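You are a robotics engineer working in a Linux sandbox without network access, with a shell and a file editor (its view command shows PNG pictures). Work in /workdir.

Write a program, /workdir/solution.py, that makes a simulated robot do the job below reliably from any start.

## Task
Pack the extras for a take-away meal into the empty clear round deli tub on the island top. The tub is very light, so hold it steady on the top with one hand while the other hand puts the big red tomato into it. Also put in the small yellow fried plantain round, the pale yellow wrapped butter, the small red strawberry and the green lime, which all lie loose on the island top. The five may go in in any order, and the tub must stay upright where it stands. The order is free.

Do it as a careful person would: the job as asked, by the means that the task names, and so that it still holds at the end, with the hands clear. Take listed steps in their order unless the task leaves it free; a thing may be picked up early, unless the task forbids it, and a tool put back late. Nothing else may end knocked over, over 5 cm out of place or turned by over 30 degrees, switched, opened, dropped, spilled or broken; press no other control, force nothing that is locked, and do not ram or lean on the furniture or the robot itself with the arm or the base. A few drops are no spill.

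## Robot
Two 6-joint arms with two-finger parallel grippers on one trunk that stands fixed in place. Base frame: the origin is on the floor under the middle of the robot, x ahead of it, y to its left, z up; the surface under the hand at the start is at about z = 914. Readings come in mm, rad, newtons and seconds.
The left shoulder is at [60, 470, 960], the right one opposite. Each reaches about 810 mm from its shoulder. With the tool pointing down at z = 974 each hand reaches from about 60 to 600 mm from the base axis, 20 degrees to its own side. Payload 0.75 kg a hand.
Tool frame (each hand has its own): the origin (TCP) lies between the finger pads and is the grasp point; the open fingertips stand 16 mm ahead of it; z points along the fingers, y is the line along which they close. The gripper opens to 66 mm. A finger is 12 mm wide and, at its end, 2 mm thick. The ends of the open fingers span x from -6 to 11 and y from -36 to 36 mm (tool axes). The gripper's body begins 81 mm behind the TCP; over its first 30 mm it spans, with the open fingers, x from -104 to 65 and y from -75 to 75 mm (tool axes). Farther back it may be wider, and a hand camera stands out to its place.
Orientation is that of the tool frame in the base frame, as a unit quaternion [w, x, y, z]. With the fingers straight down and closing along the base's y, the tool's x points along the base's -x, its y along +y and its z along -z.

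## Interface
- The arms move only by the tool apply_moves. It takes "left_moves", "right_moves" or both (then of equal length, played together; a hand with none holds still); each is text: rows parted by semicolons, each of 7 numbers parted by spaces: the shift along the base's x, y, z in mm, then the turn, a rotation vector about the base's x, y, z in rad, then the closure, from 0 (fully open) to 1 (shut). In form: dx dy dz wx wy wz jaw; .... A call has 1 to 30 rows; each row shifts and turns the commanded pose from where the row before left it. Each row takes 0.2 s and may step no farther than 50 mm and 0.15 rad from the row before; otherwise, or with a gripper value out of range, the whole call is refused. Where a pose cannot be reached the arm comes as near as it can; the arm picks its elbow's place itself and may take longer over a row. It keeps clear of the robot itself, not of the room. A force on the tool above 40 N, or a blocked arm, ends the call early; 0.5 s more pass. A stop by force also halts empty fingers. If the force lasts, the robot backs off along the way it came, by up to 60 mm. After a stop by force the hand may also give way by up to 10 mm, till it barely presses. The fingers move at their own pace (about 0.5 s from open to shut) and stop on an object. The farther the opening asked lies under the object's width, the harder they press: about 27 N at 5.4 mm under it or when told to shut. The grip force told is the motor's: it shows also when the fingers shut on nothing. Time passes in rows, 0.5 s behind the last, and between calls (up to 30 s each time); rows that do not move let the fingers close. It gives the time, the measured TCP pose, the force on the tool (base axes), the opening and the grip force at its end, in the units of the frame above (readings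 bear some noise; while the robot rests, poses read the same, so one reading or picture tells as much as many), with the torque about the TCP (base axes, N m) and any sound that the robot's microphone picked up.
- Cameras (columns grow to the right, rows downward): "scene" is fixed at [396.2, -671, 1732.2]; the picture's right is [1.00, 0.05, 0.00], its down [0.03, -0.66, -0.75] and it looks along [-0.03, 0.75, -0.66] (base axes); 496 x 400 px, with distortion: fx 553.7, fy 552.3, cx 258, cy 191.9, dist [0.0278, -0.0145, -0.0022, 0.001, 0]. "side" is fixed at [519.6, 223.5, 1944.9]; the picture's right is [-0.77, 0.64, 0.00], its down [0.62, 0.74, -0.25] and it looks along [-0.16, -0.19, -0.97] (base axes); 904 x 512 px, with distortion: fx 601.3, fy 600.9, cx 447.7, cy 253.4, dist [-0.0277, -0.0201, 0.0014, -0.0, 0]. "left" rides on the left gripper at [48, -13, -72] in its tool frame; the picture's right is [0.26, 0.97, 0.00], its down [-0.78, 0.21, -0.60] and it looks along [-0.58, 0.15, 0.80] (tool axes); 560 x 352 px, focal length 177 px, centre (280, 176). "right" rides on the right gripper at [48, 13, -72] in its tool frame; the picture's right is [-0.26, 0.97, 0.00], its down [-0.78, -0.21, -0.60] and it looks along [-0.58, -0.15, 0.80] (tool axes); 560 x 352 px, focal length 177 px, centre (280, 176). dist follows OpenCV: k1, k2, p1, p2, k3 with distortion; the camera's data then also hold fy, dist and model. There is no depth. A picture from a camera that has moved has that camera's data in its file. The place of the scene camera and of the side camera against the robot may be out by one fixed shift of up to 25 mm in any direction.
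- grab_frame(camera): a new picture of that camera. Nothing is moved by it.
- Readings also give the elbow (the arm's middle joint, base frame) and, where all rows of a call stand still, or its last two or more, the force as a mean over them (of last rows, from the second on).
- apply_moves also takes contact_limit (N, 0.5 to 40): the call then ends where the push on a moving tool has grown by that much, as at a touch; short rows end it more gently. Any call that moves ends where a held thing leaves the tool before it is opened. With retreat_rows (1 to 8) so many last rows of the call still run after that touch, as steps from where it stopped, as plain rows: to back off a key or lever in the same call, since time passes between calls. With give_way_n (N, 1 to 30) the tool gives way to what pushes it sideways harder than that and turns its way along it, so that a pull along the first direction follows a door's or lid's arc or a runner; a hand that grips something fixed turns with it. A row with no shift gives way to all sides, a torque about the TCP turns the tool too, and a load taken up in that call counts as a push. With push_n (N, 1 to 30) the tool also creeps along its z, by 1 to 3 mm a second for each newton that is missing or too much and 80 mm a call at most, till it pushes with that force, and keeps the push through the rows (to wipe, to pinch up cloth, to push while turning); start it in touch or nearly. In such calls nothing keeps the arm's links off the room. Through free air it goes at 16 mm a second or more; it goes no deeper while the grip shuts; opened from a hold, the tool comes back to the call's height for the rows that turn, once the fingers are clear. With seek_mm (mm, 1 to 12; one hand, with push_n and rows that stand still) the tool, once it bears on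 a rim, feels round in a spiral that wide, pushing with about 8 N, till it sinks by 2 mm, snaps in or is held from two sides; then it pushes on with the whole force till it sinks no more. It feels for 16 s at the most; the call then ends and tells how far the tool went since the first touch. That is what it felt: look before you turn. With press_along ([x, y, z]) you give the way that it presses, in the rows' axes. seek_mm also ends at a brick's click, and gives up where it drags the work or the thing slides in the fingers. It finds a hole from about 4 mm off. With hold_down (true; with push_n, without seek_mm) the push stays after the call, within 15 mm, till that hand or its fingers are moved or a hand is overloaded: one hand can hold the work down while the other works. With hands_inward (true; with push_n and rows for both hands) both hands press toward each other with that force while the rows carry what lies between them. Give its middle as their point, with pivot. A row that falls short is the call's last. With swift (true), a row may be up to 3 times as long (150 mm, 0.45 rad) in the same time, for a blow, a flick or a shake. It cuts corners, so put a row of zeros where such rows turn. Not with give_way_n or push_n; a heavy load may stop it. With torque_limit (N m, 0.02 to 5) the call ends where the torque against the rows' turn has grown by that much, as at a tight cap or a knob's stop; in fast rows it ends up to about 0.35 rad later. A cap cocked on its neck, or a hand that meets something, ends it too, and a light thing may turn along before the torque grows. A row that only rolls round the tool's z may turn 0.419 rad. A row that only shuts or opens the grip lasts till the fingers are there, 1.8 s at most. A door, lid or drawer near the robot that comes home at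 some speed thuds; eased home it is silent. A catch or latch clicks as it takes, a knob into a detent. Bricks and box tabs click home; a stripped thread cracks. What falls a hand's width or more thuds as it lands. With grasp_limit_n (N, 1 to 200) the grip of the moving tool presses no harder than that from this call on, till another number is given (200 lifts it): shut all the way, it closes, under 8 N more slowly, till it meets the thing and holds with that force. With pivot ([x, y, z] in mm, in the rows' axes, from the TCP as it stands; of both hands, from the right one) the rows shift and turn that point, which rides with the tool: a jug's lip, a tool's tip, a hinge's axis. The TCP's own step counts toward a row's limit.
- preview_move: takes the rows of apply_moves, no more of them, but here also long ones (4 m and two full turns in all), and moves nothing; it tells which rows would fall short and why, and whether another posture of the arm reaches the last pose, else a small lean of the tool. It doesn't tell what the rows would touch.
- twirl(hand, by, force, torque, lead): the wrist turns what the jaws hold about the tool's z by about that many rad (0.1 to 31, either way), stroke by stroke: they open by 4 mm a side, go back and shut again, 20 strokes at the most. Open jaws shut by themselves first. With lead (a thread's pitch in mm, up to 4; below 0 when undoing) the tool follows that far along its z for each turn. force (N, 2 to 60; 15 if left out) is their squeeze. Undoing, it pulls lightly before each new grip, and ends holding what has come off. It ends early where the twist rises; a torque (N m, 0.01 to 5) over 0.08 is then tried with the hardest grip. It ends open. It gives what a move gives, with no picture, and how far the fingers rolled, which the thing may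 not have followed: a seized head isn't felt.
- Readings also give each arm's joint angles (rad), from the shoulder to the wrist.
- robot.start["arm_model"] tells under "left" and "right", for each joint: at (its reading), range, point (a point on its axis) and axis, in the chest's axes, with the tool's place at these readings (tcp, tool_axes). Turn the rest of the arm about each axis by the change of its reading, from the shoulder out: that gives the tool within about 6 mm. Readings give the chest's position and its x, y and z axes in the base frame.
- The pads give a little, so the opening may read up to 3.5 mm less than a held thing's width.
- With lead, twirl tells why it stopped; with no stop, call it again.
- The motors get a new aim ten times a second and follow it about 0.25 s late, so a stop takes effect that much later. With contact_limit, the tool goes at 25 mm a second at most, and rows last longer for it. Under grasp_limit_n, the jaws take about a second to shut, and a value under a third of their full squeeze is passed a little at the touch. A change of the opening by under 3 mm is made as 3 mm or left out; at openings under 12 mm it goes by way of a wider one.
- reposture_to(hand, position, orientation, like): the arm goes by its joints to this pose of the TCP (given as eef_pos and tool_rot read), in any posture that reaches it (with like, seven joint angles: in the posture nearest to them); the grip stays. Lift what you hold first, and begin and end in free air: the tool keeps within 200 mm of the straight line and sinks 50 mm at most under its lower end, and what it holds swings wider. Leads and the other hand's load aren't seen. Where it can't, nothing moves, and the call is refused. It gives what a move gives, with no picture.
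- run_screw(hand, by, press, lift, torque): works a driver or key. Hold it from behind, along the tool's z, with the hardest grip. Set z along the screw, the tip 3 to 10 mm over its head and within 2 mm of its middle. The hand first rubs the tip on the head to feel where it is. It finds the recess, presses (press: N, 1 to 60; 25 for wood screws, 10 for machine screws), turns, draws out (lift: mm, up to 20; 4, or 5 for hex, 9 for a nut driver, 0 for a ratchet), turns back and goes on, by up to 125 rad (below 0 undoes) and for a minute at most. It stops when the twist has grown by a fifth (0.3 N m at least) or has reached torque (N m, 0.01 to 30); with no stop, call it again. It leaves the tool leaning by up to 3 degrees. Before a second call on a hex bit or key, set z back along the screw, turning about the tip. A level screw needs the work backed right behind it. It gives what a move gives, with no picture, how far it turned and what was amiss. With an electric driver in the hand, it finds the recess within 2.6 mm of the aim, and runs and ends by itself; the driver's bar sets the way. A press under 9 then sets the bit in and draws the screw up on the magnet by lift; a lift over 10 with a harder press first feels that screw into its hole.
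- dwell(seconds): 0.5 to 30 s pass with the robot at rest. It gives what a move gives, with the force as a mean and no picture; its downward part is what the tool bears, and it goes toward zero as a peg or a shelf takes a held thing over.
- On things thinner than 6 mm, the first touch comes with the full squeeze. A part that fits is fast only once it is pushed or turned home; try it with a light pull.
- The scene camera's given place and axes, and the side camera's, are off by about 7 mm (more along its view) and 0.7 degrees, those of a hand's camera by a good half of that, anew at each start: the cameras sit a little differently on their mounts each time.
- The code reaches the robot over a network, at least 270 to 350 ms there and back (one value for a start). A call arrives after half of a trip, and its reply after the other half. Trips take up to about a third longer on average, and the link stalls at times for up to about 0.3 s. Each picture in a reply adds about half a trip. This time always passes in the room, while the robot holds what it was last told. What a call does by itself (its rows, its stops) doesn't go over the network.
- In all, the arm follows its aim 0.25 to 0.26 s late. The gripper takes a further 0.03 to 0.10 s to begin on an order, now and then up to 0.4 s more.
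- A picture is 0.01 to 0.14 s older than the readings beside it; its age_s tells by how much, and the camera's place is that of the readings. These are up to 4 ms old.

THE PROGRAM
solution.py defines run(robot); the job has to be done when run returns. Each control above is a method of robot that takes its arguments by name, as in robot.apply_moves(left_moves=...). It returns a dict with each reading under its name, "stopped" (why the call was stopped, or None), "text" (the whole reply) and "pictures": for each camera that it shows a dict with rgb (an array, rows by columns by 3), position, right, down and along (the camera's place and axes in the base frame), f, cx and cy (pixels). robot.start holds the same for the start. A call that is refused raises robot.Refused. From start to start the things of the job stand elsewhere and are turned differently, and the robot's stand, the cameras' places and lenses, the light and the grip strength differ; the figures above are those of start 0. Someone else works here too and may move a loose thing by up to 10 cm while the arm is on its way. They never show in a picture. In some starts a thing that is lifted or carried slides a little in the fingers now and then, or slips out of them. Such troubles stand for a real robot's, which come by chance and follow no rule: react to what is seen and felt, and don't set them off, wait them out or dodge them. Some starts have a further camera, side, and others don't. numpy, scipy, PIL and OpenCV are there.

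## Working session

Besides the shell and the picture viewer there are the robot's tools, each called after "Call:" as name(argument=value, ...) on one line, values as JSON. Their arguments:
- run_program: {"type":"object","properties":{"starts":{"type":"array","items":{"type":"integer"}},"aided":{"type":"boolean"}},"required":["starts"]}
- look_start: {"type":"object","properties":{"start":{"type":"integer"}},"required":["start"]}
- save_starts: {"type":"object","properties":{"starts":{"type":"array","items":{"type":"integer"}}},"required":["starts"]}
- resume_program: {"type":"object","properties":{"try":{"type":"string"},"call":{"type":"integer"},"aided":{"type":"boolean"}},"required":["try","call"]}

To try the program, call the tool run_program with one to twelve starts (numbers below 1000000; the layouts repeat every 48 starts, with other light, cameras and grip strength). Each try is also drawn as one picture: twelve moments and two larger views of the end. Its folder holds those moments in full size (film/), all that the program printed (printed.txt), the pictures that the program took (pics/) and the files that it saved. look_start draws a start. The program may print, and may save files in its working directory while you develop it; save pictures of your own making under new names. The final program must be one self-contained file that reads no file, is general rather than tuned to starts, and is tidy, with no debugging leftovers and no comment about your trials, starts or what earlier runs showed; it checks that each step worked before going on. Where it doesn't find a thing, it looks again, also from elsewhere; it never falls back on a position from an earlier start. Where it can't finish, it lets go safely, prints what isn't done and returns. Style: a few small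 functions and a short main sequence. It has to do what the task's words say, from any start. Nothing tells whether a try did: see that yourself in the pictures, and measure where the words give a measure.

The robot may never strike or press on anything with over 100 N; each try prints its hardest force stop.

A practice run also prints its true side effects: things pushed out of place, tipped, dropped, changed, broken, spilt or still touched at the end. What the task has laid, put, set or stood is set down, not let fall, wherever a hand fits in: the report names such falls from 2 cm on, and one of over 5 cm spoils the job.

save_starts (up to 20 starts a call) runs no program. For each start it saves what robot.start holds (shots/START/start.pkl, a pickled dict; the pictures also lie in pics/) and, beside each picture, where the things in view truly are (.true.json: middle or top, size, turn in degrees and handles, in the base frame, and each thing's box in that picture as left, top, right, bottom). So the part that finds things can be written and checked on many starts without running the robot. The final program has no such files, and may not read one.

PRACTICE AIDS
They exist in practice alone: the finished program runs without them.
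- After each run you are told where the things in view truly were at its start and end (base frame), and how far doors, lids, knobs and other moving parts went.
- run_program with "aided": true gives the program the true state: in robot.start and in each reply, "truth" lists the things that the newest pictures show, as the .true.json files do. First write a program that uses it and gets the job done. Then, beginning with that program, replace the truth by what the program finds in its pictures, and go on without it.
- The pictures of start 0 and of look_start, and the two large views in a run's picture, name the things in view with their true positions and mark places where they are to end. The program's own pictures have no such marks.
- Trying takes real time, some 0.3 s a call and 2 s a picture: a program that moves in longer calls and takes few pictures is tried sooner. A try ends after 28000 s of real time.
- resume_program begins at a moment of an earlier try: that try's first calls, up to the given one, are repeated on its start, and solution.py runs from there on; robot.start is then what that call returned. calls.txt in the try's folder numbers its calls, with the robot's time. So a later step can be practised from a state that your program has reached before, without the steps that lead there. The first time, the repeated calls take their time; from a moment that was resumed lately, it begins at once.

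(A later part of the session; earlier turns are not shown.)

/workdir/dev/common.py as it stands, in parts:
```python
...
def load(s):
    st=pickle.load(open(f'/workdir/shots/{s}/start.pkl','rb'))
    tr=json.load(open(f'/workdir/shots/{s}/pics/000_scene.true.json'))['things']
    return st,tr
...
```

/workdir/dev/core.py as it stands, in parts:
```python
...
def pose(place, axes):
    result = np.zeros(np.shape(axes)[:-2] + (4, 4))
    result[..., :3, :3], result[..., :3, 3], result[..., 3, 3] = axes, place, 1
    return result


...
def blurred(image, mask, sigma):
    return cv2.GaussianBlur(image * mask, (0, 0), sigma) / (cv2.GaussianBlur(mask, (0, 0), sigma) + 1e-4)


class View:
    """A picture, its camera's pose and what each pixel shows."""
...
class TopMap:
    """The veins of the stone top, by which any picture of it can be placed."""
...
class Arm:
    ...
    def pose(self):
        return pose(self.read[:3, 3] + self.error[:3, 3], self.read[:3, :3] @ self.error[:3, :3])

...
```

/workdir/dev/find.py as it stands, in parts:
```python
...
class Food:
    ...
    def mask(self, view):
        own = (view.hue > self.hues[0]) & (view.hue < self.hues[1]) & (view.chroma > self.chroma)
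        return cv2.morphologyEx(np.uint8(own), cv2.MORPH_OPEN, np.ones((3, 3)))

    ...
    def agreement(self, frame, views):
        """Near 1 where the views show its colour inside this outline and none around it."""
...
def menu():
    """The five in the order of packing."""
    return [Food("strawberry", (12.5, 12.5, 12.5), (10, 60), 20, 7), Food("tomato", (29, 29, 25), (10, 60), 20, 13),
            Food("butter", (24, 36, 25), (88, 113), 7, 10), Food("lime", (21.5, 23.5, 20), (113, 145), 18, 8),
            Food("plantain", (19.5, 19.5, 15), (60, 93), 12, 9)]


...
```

Call:
run_program(starts=[2], aided=true)

```text
start 2: the program ran to its end; ended at 76 s after 37 calls; force stops 0; side effects: none; picture: runs/009_start2/film.png
truly, at the start (base frame, mm): empty deli tub middle [444.0, 72.0, 953.0], turned 37.0 degrees; tomato middle [374.0, 337.0, 938.0], turned -173.0 degrees; fried plantain round middle [292.0, 125.0, 928.0], turned 158.0 degrees; wrapped butter middle [343.0, -70.0, 945.0], turned -46.0 degrees; hulled strawberry middle [544.0, -149.0, 927.0], turned 125.0 degrees; lime middle [465.0, -211.0, 933.0], turned 51.0 degrees; lid middle [633.0, -343.0, 1113.0], turned -170.0 degrees; lunch box drawer middle [423.0, 85.0, 768.0], slid to 0.0 (shut 0.0, open 298.0); lid middle [548.0, -425.0, 1032.0], turned 180.0 degrees
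truly, at the end (base frame, mm): empty deli tub middle [444.0, 72.0, 953.0], turned 37.0 degrees; tomato middle [374.0, 337.0, 938.0], turned -173.0 degrees; fried plantain round middle [292.0, 125.0, 928.0], turned 158.0 degrees; wrapped butter middle [343.0, -70.0, 945.0], turned -46.0 degrees; hulled strawberry middle [354.0, 15.0, 927.0], turned 135.0 degrees; lime middle [465.0, -211.0, 933.0], turned 51.0 degrees; lid middle [548.0, -425.0, 1032.0], turned 180.0 degrees; yogurt tub middle [548.0, -425.0, 974.0], turned 180.0 degrees; empty blue sachet middle [460.0, -615.0, 925.0], turned -150.0 degrees; lid middle [633.0, -343.0, 1113.0], turned -170.0 degrees; vacuum flask lid middle [633.0, -508.0, 1071.0], turned 155.0 degrees; oil bottle middle [633.0, -343.0, 1016.0], turned -170.0 degrees; folded salmon slice middle [467.0, -721.0, 981.0], turned 85.0 degrees; folded salmon slice middle [411.0, -748.0, 979.0], turned 163.0 degrees; vacuum flask middle [635.0, -505.0, 989.0], turned 155.0 degrees; folded salmon slice middle [422.0, -752.0, 956.0], turned 127.0 degrees
truly, parts that move: lunch box drawer slides from 0 (shut) to 298 (open) mm: 0 at the start, 0 to 0 on the way, 0 at the end; kitchen scale tare button slides from 0 (shut) to 2 (open) mm: -0 at the start, -0 to -0 on the way, -0 at the end; probe thermometer on button slides from 0 (shut) to 3 (open) mm: -0 at the start, -0 to -0 on the way, -0 at the end
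[  2   2s]    look left jump [-22.1   1.8   3.7] [-2.3 -0.3 -1.3]
[  4   6s]    look left jump [ 2.1  1.7 -2. ] [0.1 1.2 0.4]
[  6   9s]    look left jump [-6.8  3.1  1. ] [ 0.2  1.  -0.2]
[  9  14s]    look right jump [-24.4   0.4   2.9] [ 0.2 -1.7 -0.6]
[ 11  17s]    look right jump [ 3.9  1.5 -0.2] [0.1 0.3 0. ]
[ 13  21s]    look right jump [-0.8 -6.3  0.5] [0.5 0.4 0.1]
[ 14  24s]    tub moved 0.0 [-2.  1.] tilt 0 ['7.3/7.9', '3.4/9.1', '3.4/3.5', '10.6/10.6', '5.6/5.7', '5.1/5.7', '5.9/7.9']
[ 14  24s] tub [442.  73.] err [-2.  1.] tilt 0 | stra e[-0.  0. -1.] | toma e[-1. -0.  1.] | butt e[-2. -1. -8.] | lime e[-2. -0.  1.] | plan e[ 421. -347.   -0.]
[ 14  24s] == pack strawberry
[ 14  24s] -- pick right strawberry
[ 17  35s]    look right jump [ 0.1  2.6 -0.1] [ 0.   0.4 -0.1]
[ 18  35s]    follow strawberry moved 0.9 agree 0.94 [-1.   0.1 -1.4]
[ 20  40s]    lowered right [ 101.7 -221.8   18.7] ang [ 6.  1. 11.] err [-0.4  0.3  0.5] [0.4 0.1 0.1] F [31.5, 21.3, 4.1]
[ 21  43s]    jaw right 0.0 -> 25.1 3.2
[ 22  45s] -- set_down right
[ 24  48s]    look right jump [-1.5 -0.6 -0.7] [-0.1 -0.5  0.3]
[ 26  51s]    lowered right [-88.  -60.2  22.6] ang [ 6.  3. 20.] err [-1.9  1.3 -2.8] [0.  0.2 0.5] F [16.9, 28.4, 4.5] load [-90.1 -58.8  11.7] true [-90. -57.  14.]
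[ 27  52s]    jaw right 31.1 -> 31.0 0.1
[ 30  58s] -- pick left strawberry
[ 33  66s]    look left jump [1.7 1.2 0.1] [ 0.2 -2.5 -0.4]
[ 34  66s]    follow strawberry moved 0.5 agree 1.00 [-1.7 -0.7 -1.5]
[ 36  70s]    lowered left [-88.1 -58.6  18.4] ang [-1. -0.  5.] err [-0.7  1.1 -0.8] [-0.3  0.3  0.1] F [11.9, -18.8, 13.8]
[ 37  76s]    jaw left 0.0 -> 60.5 2.8
Traceback (most recent call last):
  File "solution.py", line 985, in run
    _plain_run(_Robot(robot))
    ~~~~~~~~~~^^^^^^^^^^^^^^^
  File "solution.py", line 876, in run
    job.pack(food)
    ~~~~~~~~^^^^^^
  File "solution.py", line 932, in call
    result = plain(*a, **k)
  File "solution.py", line 860, in pack
    self.pick(arm, food)
    ~~~~~~~~~^^^^^^^^^^^
  File "solution.py", line 932, in call
    result = plain(*a, **k)
  File "solution.py", line 789, in pick
    self.check_grip(arm)
    ~~~~~~~~~~~~~~~^^^^^
  File "solution.py", line 795, in check_grip
    raise Setback(f"the {arm.load.name} is not in the hand")
<run_path>.Setback: the strawberry is not in the hand

[ 37  76s] end; cpu 14 real 132
```

View /workdir/runs/009_start2/film.png

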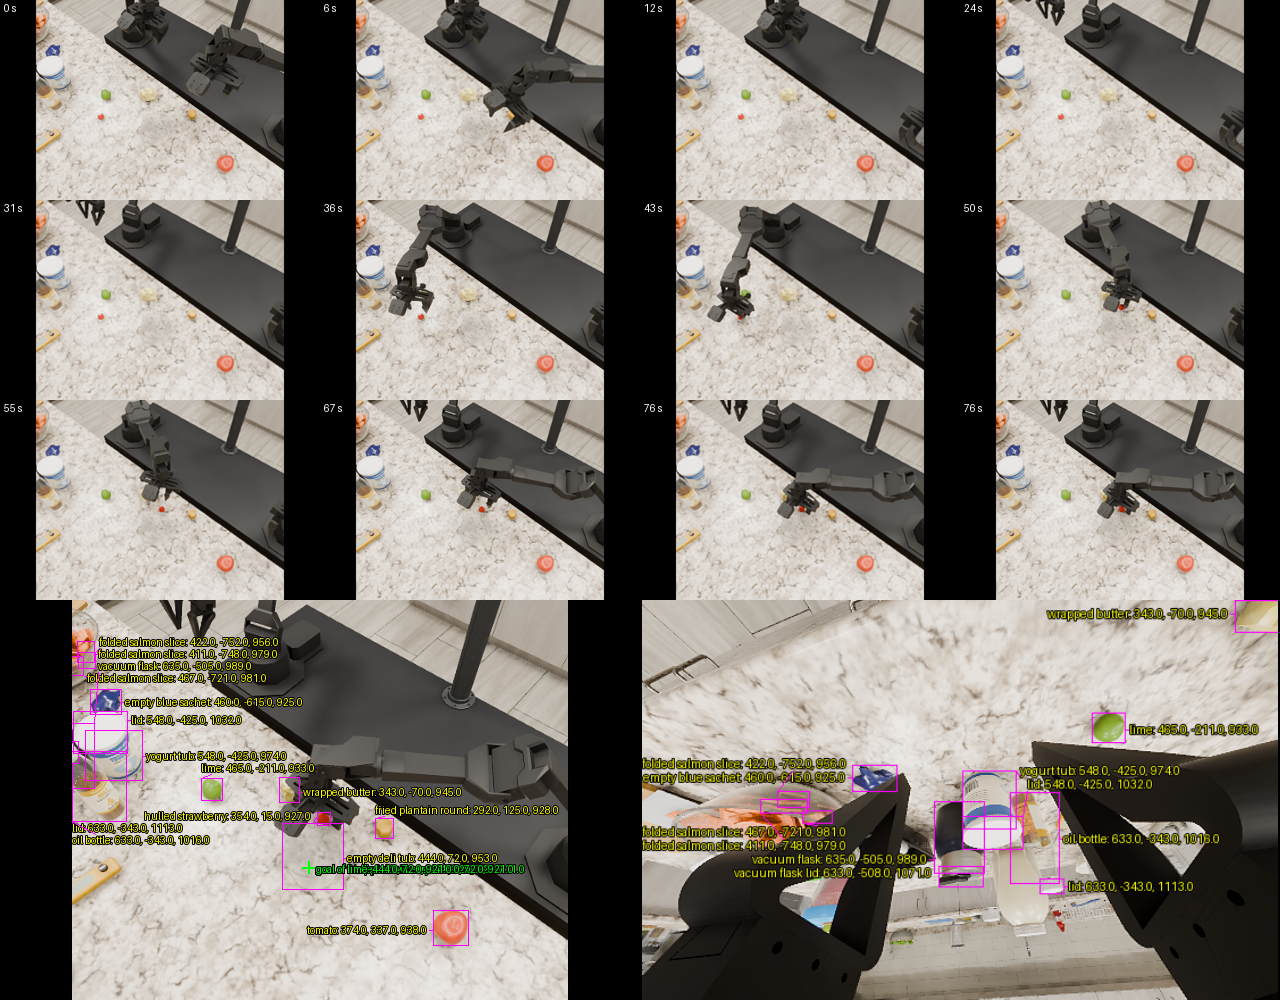

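```bash
cd /workdir/runs/009_start2; cat calls.txt | tail -22; ls film pics | tr '\n' ' '
```

```text
16 34.6 s apply_moves
17 35.0 s grab_frame
18 36.0 s grab_frame
19 38.1 s apply_moves
20 39.6 s apply_moves
21 43.4 s apply_moves
22 44.9 s apply_moves
23 48.1 s apply_moves
24 48.4 s grab_frame
25 50.0 s apply_moves
26 51.4 s apply_moves
27 52.5 s apply_moves
28 54.1 s apply_moves
29 55.5 s apply_moves
30 57.7 s apply_moves
31 61.5 s apply_moves
32 65.8 s apply_moves
33 66.2 s grab_frame
34 67.1 s grab_frame
35 68.8 s apply_moves
36 70.2 s apply_moves
37 76.1 s apply_moves
film: 00_0s.png 01_6s.png 02_12s.png 03_24s.png 04_31s.png 05_36s.png 06_43s.png 07_50s.png 08_55s.png 09_67s.png 10_76s.png 11_76s.png  pics: 000_left.json 000_left.png 000_right.json 000_right.png 000_scene.json 000_scene.png 000_side.json 000_side.png 002_left.json 002_left.png 005_left.json 005_left.png 007_left.json 007_left.png 011_right.json 011_right.png 014_right.json 014_right.png 016_right.json 016_right.png 022_right.json 022_right.png 023_scene.json 023_scene.png 030_right.json 030_right.png 042_left.json 042_left.png 043_scene.json 043_scene.png 
```

```bash
cd /workdir/runs/009_start2; python3 - <<'E'
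import cv2,numpy as np
a=[cv2.imread(f'film/{n}.png') for n in ('09_67s','10_76s')]
print(a[0].shape)
a=[cv2.resize(x[150:300,170:350],None,fx=4,fy=4,interpolation=cv2.INTER_CUBIC) if x.shape[0]==400 else x for x in a]
b=np.hstack([cv2.imread('pics/042_left.png'),cv2.imread('pics/002_left.png')])
t=np.hstack(a); W=max(t.shape[1],b.shape[1])
cv2.imwrite('/tmp/m.png',np.vstack([np.pad(x,((0,0),(0,W-x.shape[1]),(0,0))) for x in (t,b)]))
E
```

```text
(400, 640, 3)
```

View /tmp/m.png

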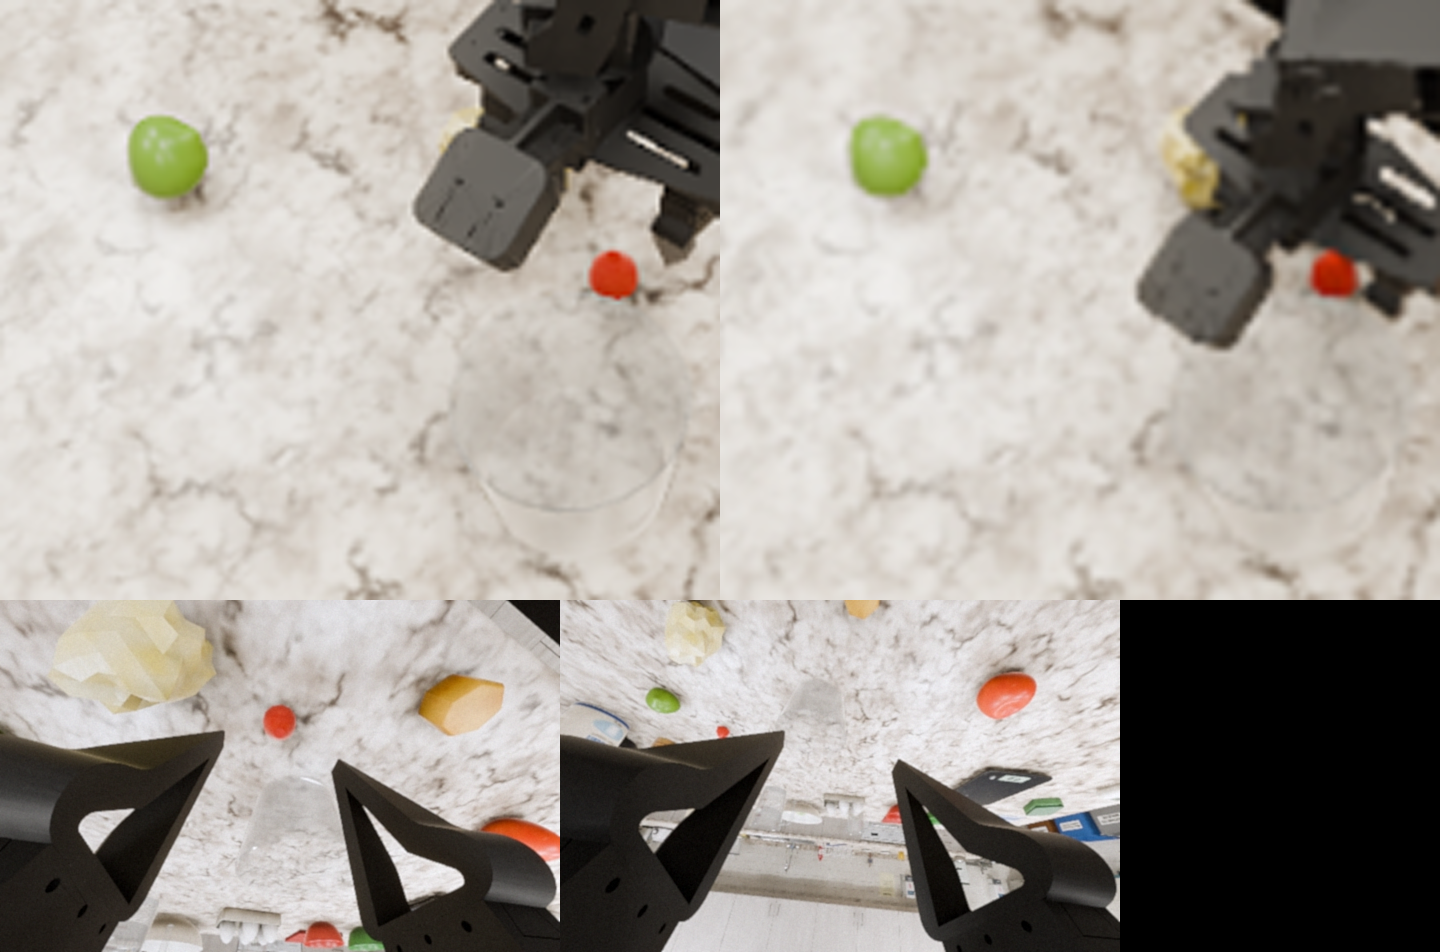

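```bash
cd /workdir; cat > solution.py <<'E'
def run(robot):
    def go(t,**k):
        r=robot.apply_moves(left_moves=t,**k); print(t,k,r['time_s'],r['left_eef_pos'],r['left_gripper_width'],r['left_grasp_force'],r['left_contact_force'],r['stopped']); return r
    print(robot.start['text'])
    r=go('0 0 0 0 0 0 1',grasp_limit_n=5); print(r['text'])
    for i in range(4):
        go('0 0 1.5 0 0 0 1')
    go('0 0 0 0 0 0 0')
    go('0 0 40 0 0 0 0')
    for f in (2,5,8):
        go('0 0 0 0 0 0 1',grasp_limit_n=f)
        go('0 0 0 0 0 0 0')
E
```

```text
(no output)
```

Call:
resume_program(try="009_start2", call=36, aided=true)

```text
start 2: the program ran to its end; ended at 103 s after 13 calls; force stops 0; side effects: none; picture: runs/010_start2/film.png
truly, at the start (base frame, mm): empty deli tub middle [444.0, 72.0, 953.0], turned 37.0 degrees; tomato middle [374.0, 337.0, 938.0], turned -173.0 degrees; fried plantain round middle [292.0, 125.0, 928.0], turned 158.0 degrees; wrapped butter middle [343.0, -70.0, 945.0], turned -46.0 degrees; hulled strawberry middle [544.0, -149.0, 927.0], turned 125.0 degrees; lime middle [465.0, -211.0, 933.0], turned 51.0 degrees; lid middle [633.0, -343.0, 1113.0], turned -170.0 degrees; lunch box drawer middle [423.0, 85.0, 768.0], slid to 0.0 (shut 0.0, open 298.0); lid middle [548.0, -425.0, 1032.0], turned 180.0 degrees
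truly, at the end (base frame, mm): empty deli tub middle [444.0, 72.0, 953.0], turned 37.0 degrees; tomato middle [374.0, 337.0, 938.0], turned -173.0 degrees; fried plantain round middle [292.0, 125.0, 928.0], turned 158.0 degrees; wrapped butter middle [343.0, -70.0, 945.0], turned -46.0 degrees; hulled strawberry middle [353.0, 20.0, 927.0], turned 136.0 degrees; lime middle [465.0, -211.0, 933.0], turned 51.0 degrees; lunch box drawer middle [423.0, 85.0, 768.0], slid to 0.0 (shut 0.0, open 298.0); lid middle [548.0, -425.0, 1032.0], turned 180.0 degrees; yogurt tub middle [548.0, -425.0, 974.0], turned 180.0 degrees; empty blue sachet middle [460.0, -615.0, 925.0], turned -150.0 degrees; lid middle [633.0, -343.0, 1113.0], turned -170.0 degrees; vacuum flask lid middle [633.0, -508.0, 1071.0], turned 155.0 degrees; oil bottle middle [633.0, -343.0, 1016.0], turned -170.0 degrees; folded salmon slice middle [467.0, -721.0, 981.0], turned 85.0 degrees; folded salmon slice middle [411.0, -748.0, 979.0], turned 163.0 degrees; vacuum flask middle [635.0, -505.0, 989.0], turned 155.0 degrees
truly, parts that move: lunch box drawer slides from 0 (shut) to 298 (open) mm: 0 at the start, 0 to 0 on the way, 0 at the end; kitchen scale tare button slides from 0 (shut) to 2 (open) mm: -0 at the start, -0 to -0 on the way, -0 at the end; probe thermometer on button slides from 0 (shut) to 3 (open) mm: -0 at the start, -0 to -0 on the way, -0 at the end; cutlery top drawer slides from 0 (shut) to 298 (open) mm: 0 at the start, 0 to 0 on the way, 0 at the end
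 0.7, 0.0, 0.939, 0.054, 1.491, 1.033]
left_elbow: [193.1, 270.9, 1151.0]
right_eef_pos: [290.6, -419.4, 1134.9]
right_tool_rot: [0.138, 0.004, 0.99, 0.011]
right_contact_force: [5.4, 3.1, 3.7]
right_torque: [-0.1, 0.04, 0.01]
right_gripper_width: 66.0
right_grasp_force: 0.1
right_joint angles: [0.258, -0.553, 0.0, 1.854, -0.049, 1.569, 0.258]
right_elbow: [-44.0, -497.1, 1245.9]
left joints allow a turn about the tool's z of: [4.014, -1.92]
chest position: [-0.2, 0.0, 959.8]
chest axes: [[1.0, 0.0, 0.0001], [0.0, 1.0, -0.0001], [-0.0001, 0.0001, 1.0]]
0 0 0 0 0 0 1 {'grasp_limit_n': 5} 76.1 [351.4, 14.4, 931.8] 60.5 3.0 [7.8, -10.8, 11.4] None
time_s: 76.1
left_eef_pos: [351.4, 14.4, 931.8]
left_tool_rot: [-0.019, -0.027, 0.999, -0.021]
left_contact_force: [7.8, -10.8, 11.4]
left_mean force: [7.95, -12.33, 10.94]
left_torque: [0.29, 0.17, 0.0]
left_gripper_width: 60.5
left_grasp_force: 3.0
left_joint angles: [0.981, 0.698, 0.0, 0.942, 0.054, 1.487, 1.031]
left_elbow: [192.2, 271.9, 1152.1]
right_eef_pos: [290.2, -419.5, 1134.8]
right_tool_rot: [0.138, 0.004, 0.99, 0.011]
right_contact_force: [4.7, 2.6, 2.7]
right_mean force: [5.09, 2.4, 3.0]
right_torque: [-0.05, 0.01, -0.04]
right_gripper_width: 66.0
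right_grasp_force: 0.2
right_joint angles: [0.258, -0.555, 0.0, 1.855, -0.049, 1.569, 0.257]
right_elbow: [-44.0, -497.1, 1245.9]
left joints allow a turn about the tool's z of: [4.014, -1.92]
chest position: [-0.2, -0.1, 959.8]
chest axes: [[1.0, 0.0, 0.0001], [0.0, 1.0, 0.0], [-0.0001, 0.0, 1.0]]
0 0 1.5 0 0 0 1 {} 77.7 [351.3, 14.5, 931.8] 51.5 0.8 [-4.7, 6.4, 1.1] None
0 0 1.5 0 0 0 1 {} 78.7 [351.2, 14.6, 931.8] 38.3 0.6 [-8.7, 14.7, -1.5] None
0 0 1.5 0 0 0 1 {} 79.8 [350.0, 16.3, 931.7] 25.3 4.4 [-14.6, 22.2, -1.0] None
0 0 1.5 0 0 0 1 {} 80.8 [349.9, 16.5, 932.1] 25.1 2.9 [-15.1, 23.0, -1.6] None
0 0 0 0 0 0 0 {} 82.1 [349.8, 16.5, 932.9] 66.0 0.0 [-14.9, 23.3, -5.2] None
0 0 40 0 0 0 0 {} 83.2 [350.3, 16.6, 973.0] 66.0 0.0 [-16.7, 24.6, -7.6] None
0 0 0 0 0 0 1 {'grasp_limit_n': 2} 88.2 [350.9, 15.7, 973.4] 0.4 0.0 [-7.9, 11.8, -3.5] None
0 0 0 0 0 0 0 {} 89.7 [350.9, 15.6, 973.4] 66.0 0.1 [-9.0, 13.2, -3.9] None
0 0 0 0 0 0 1 {'grasp_limit_n': 5} 94.6 [350.9, 15.5, 973.5] 0.0 25.8 [-7.8, 13.5, -4.4] None
0 0 0 0 0 0 0 {} 96.0 [351.0, 15.5, 973.5] 66.0 0.1 [-8.3, 12.8, -3.8] None
0 0 0 0 0 0 1 {'grasp_limit_n': 8} 100.9 [350.8, 15.2, 973.5] 0.0 25.9 [-8.5, 13.1, -3.9] None
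0 0 0 0 0 0 0 {} 102.4 [350.7, 15.3, 974.0] 66.0 0.1 [-7.4, 13.0, -4.3] None
```

```bash
cd /workdir/dev; cat > lg.py <<'E'
exec(open('/workdir/dev/core.py').read()+open('/workdir/dev/find.py').read()+open('/workdir/dev/plan.py').read())
import pickle,time,glob,sys
np.set_printoptions(precision=1,suppress=True,linewidth=200)
def loadlog(run):
    d=glob.glob(f'/workdir/runs/{run}*')[0]
    log,(grey,weight,bare,sp)=pickle.load(open(d+'/log.pkl','rb'))
    top=TopMap(); top.grey,top.weight,top.bare=np.float32(grey),np.float32(weight),bare; top.known=np.float32(top.weight>0)
    top.veins=(blurred(top.grey,top.known,1.2)-blurred(top.grey,top.known,6))*top.known
    for e in log:
        if e['tag']=='first': e['pose']=sp
    return log,top
def mk(e):
    K,P=e['lens'],e['pose']
    return View(dict(rgb=cv2.imdecode(e['rgb'],1),f=K[0,0],fy=K[1,1],cx=K[0,2]+.5,cy=K[1,2]+.5,position=P[:3,3],right=P[:3,0],down=P[:3,1],along=P[:3,2]))
def montage(ims,nc,name='/tmp/m.png'):
    H=max(i.shape[0] for i in ims); W=max(i.shape[1] for i in ims)
    ims=[np.pad(i,((0,H-i.shape[0]),(0,W-i.shape[1]),(0,0))) for i in ims]
    while len(ims)%nc: ims.append(ims[0]*0)
    cv2.imwrite(name,np.vstack([np.hstack(ims[i:i+nc]) for i in range(0,len(ims),nc)])[:,:,::-1])
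E
cat > t13.py <<'E'
exec(open('lg.py').read())
log,top=loadlog('009'); V=[mk(e) for e in log[:7]]
f=menu()[4]
for p in ([290,125,929],[713,-222,929]):
    print([round(f.agreement(pose(p,np.eye(3)),[v]),2) for v in V])
ims=[]
for v in V:
    im=v.rgb.copy(); im[f.mask(v)>0]=(255,0,255); im[menu()[2].mask(v)>0]//=np.uint8([2,1,1]); ims.append(im)
ims.append(cv2.resize(np.dstack([np.uint8(np.clip(128+300*top.grey,0,255))]*2+[top.bare*255]),None,fx=.45,fy=.45))
montage(ims,3)
E
python3 t13.py
```

```text
[np.float64(1.0), np.float64(1.0), 0.0, 0.0, 0.0, 0.0, 0.0]
[np.float64(0.5), 0.0, np.float64(1.0), 0.0, np.float64(0.9), np.float64(0.94), np.float64(0.86)]
```

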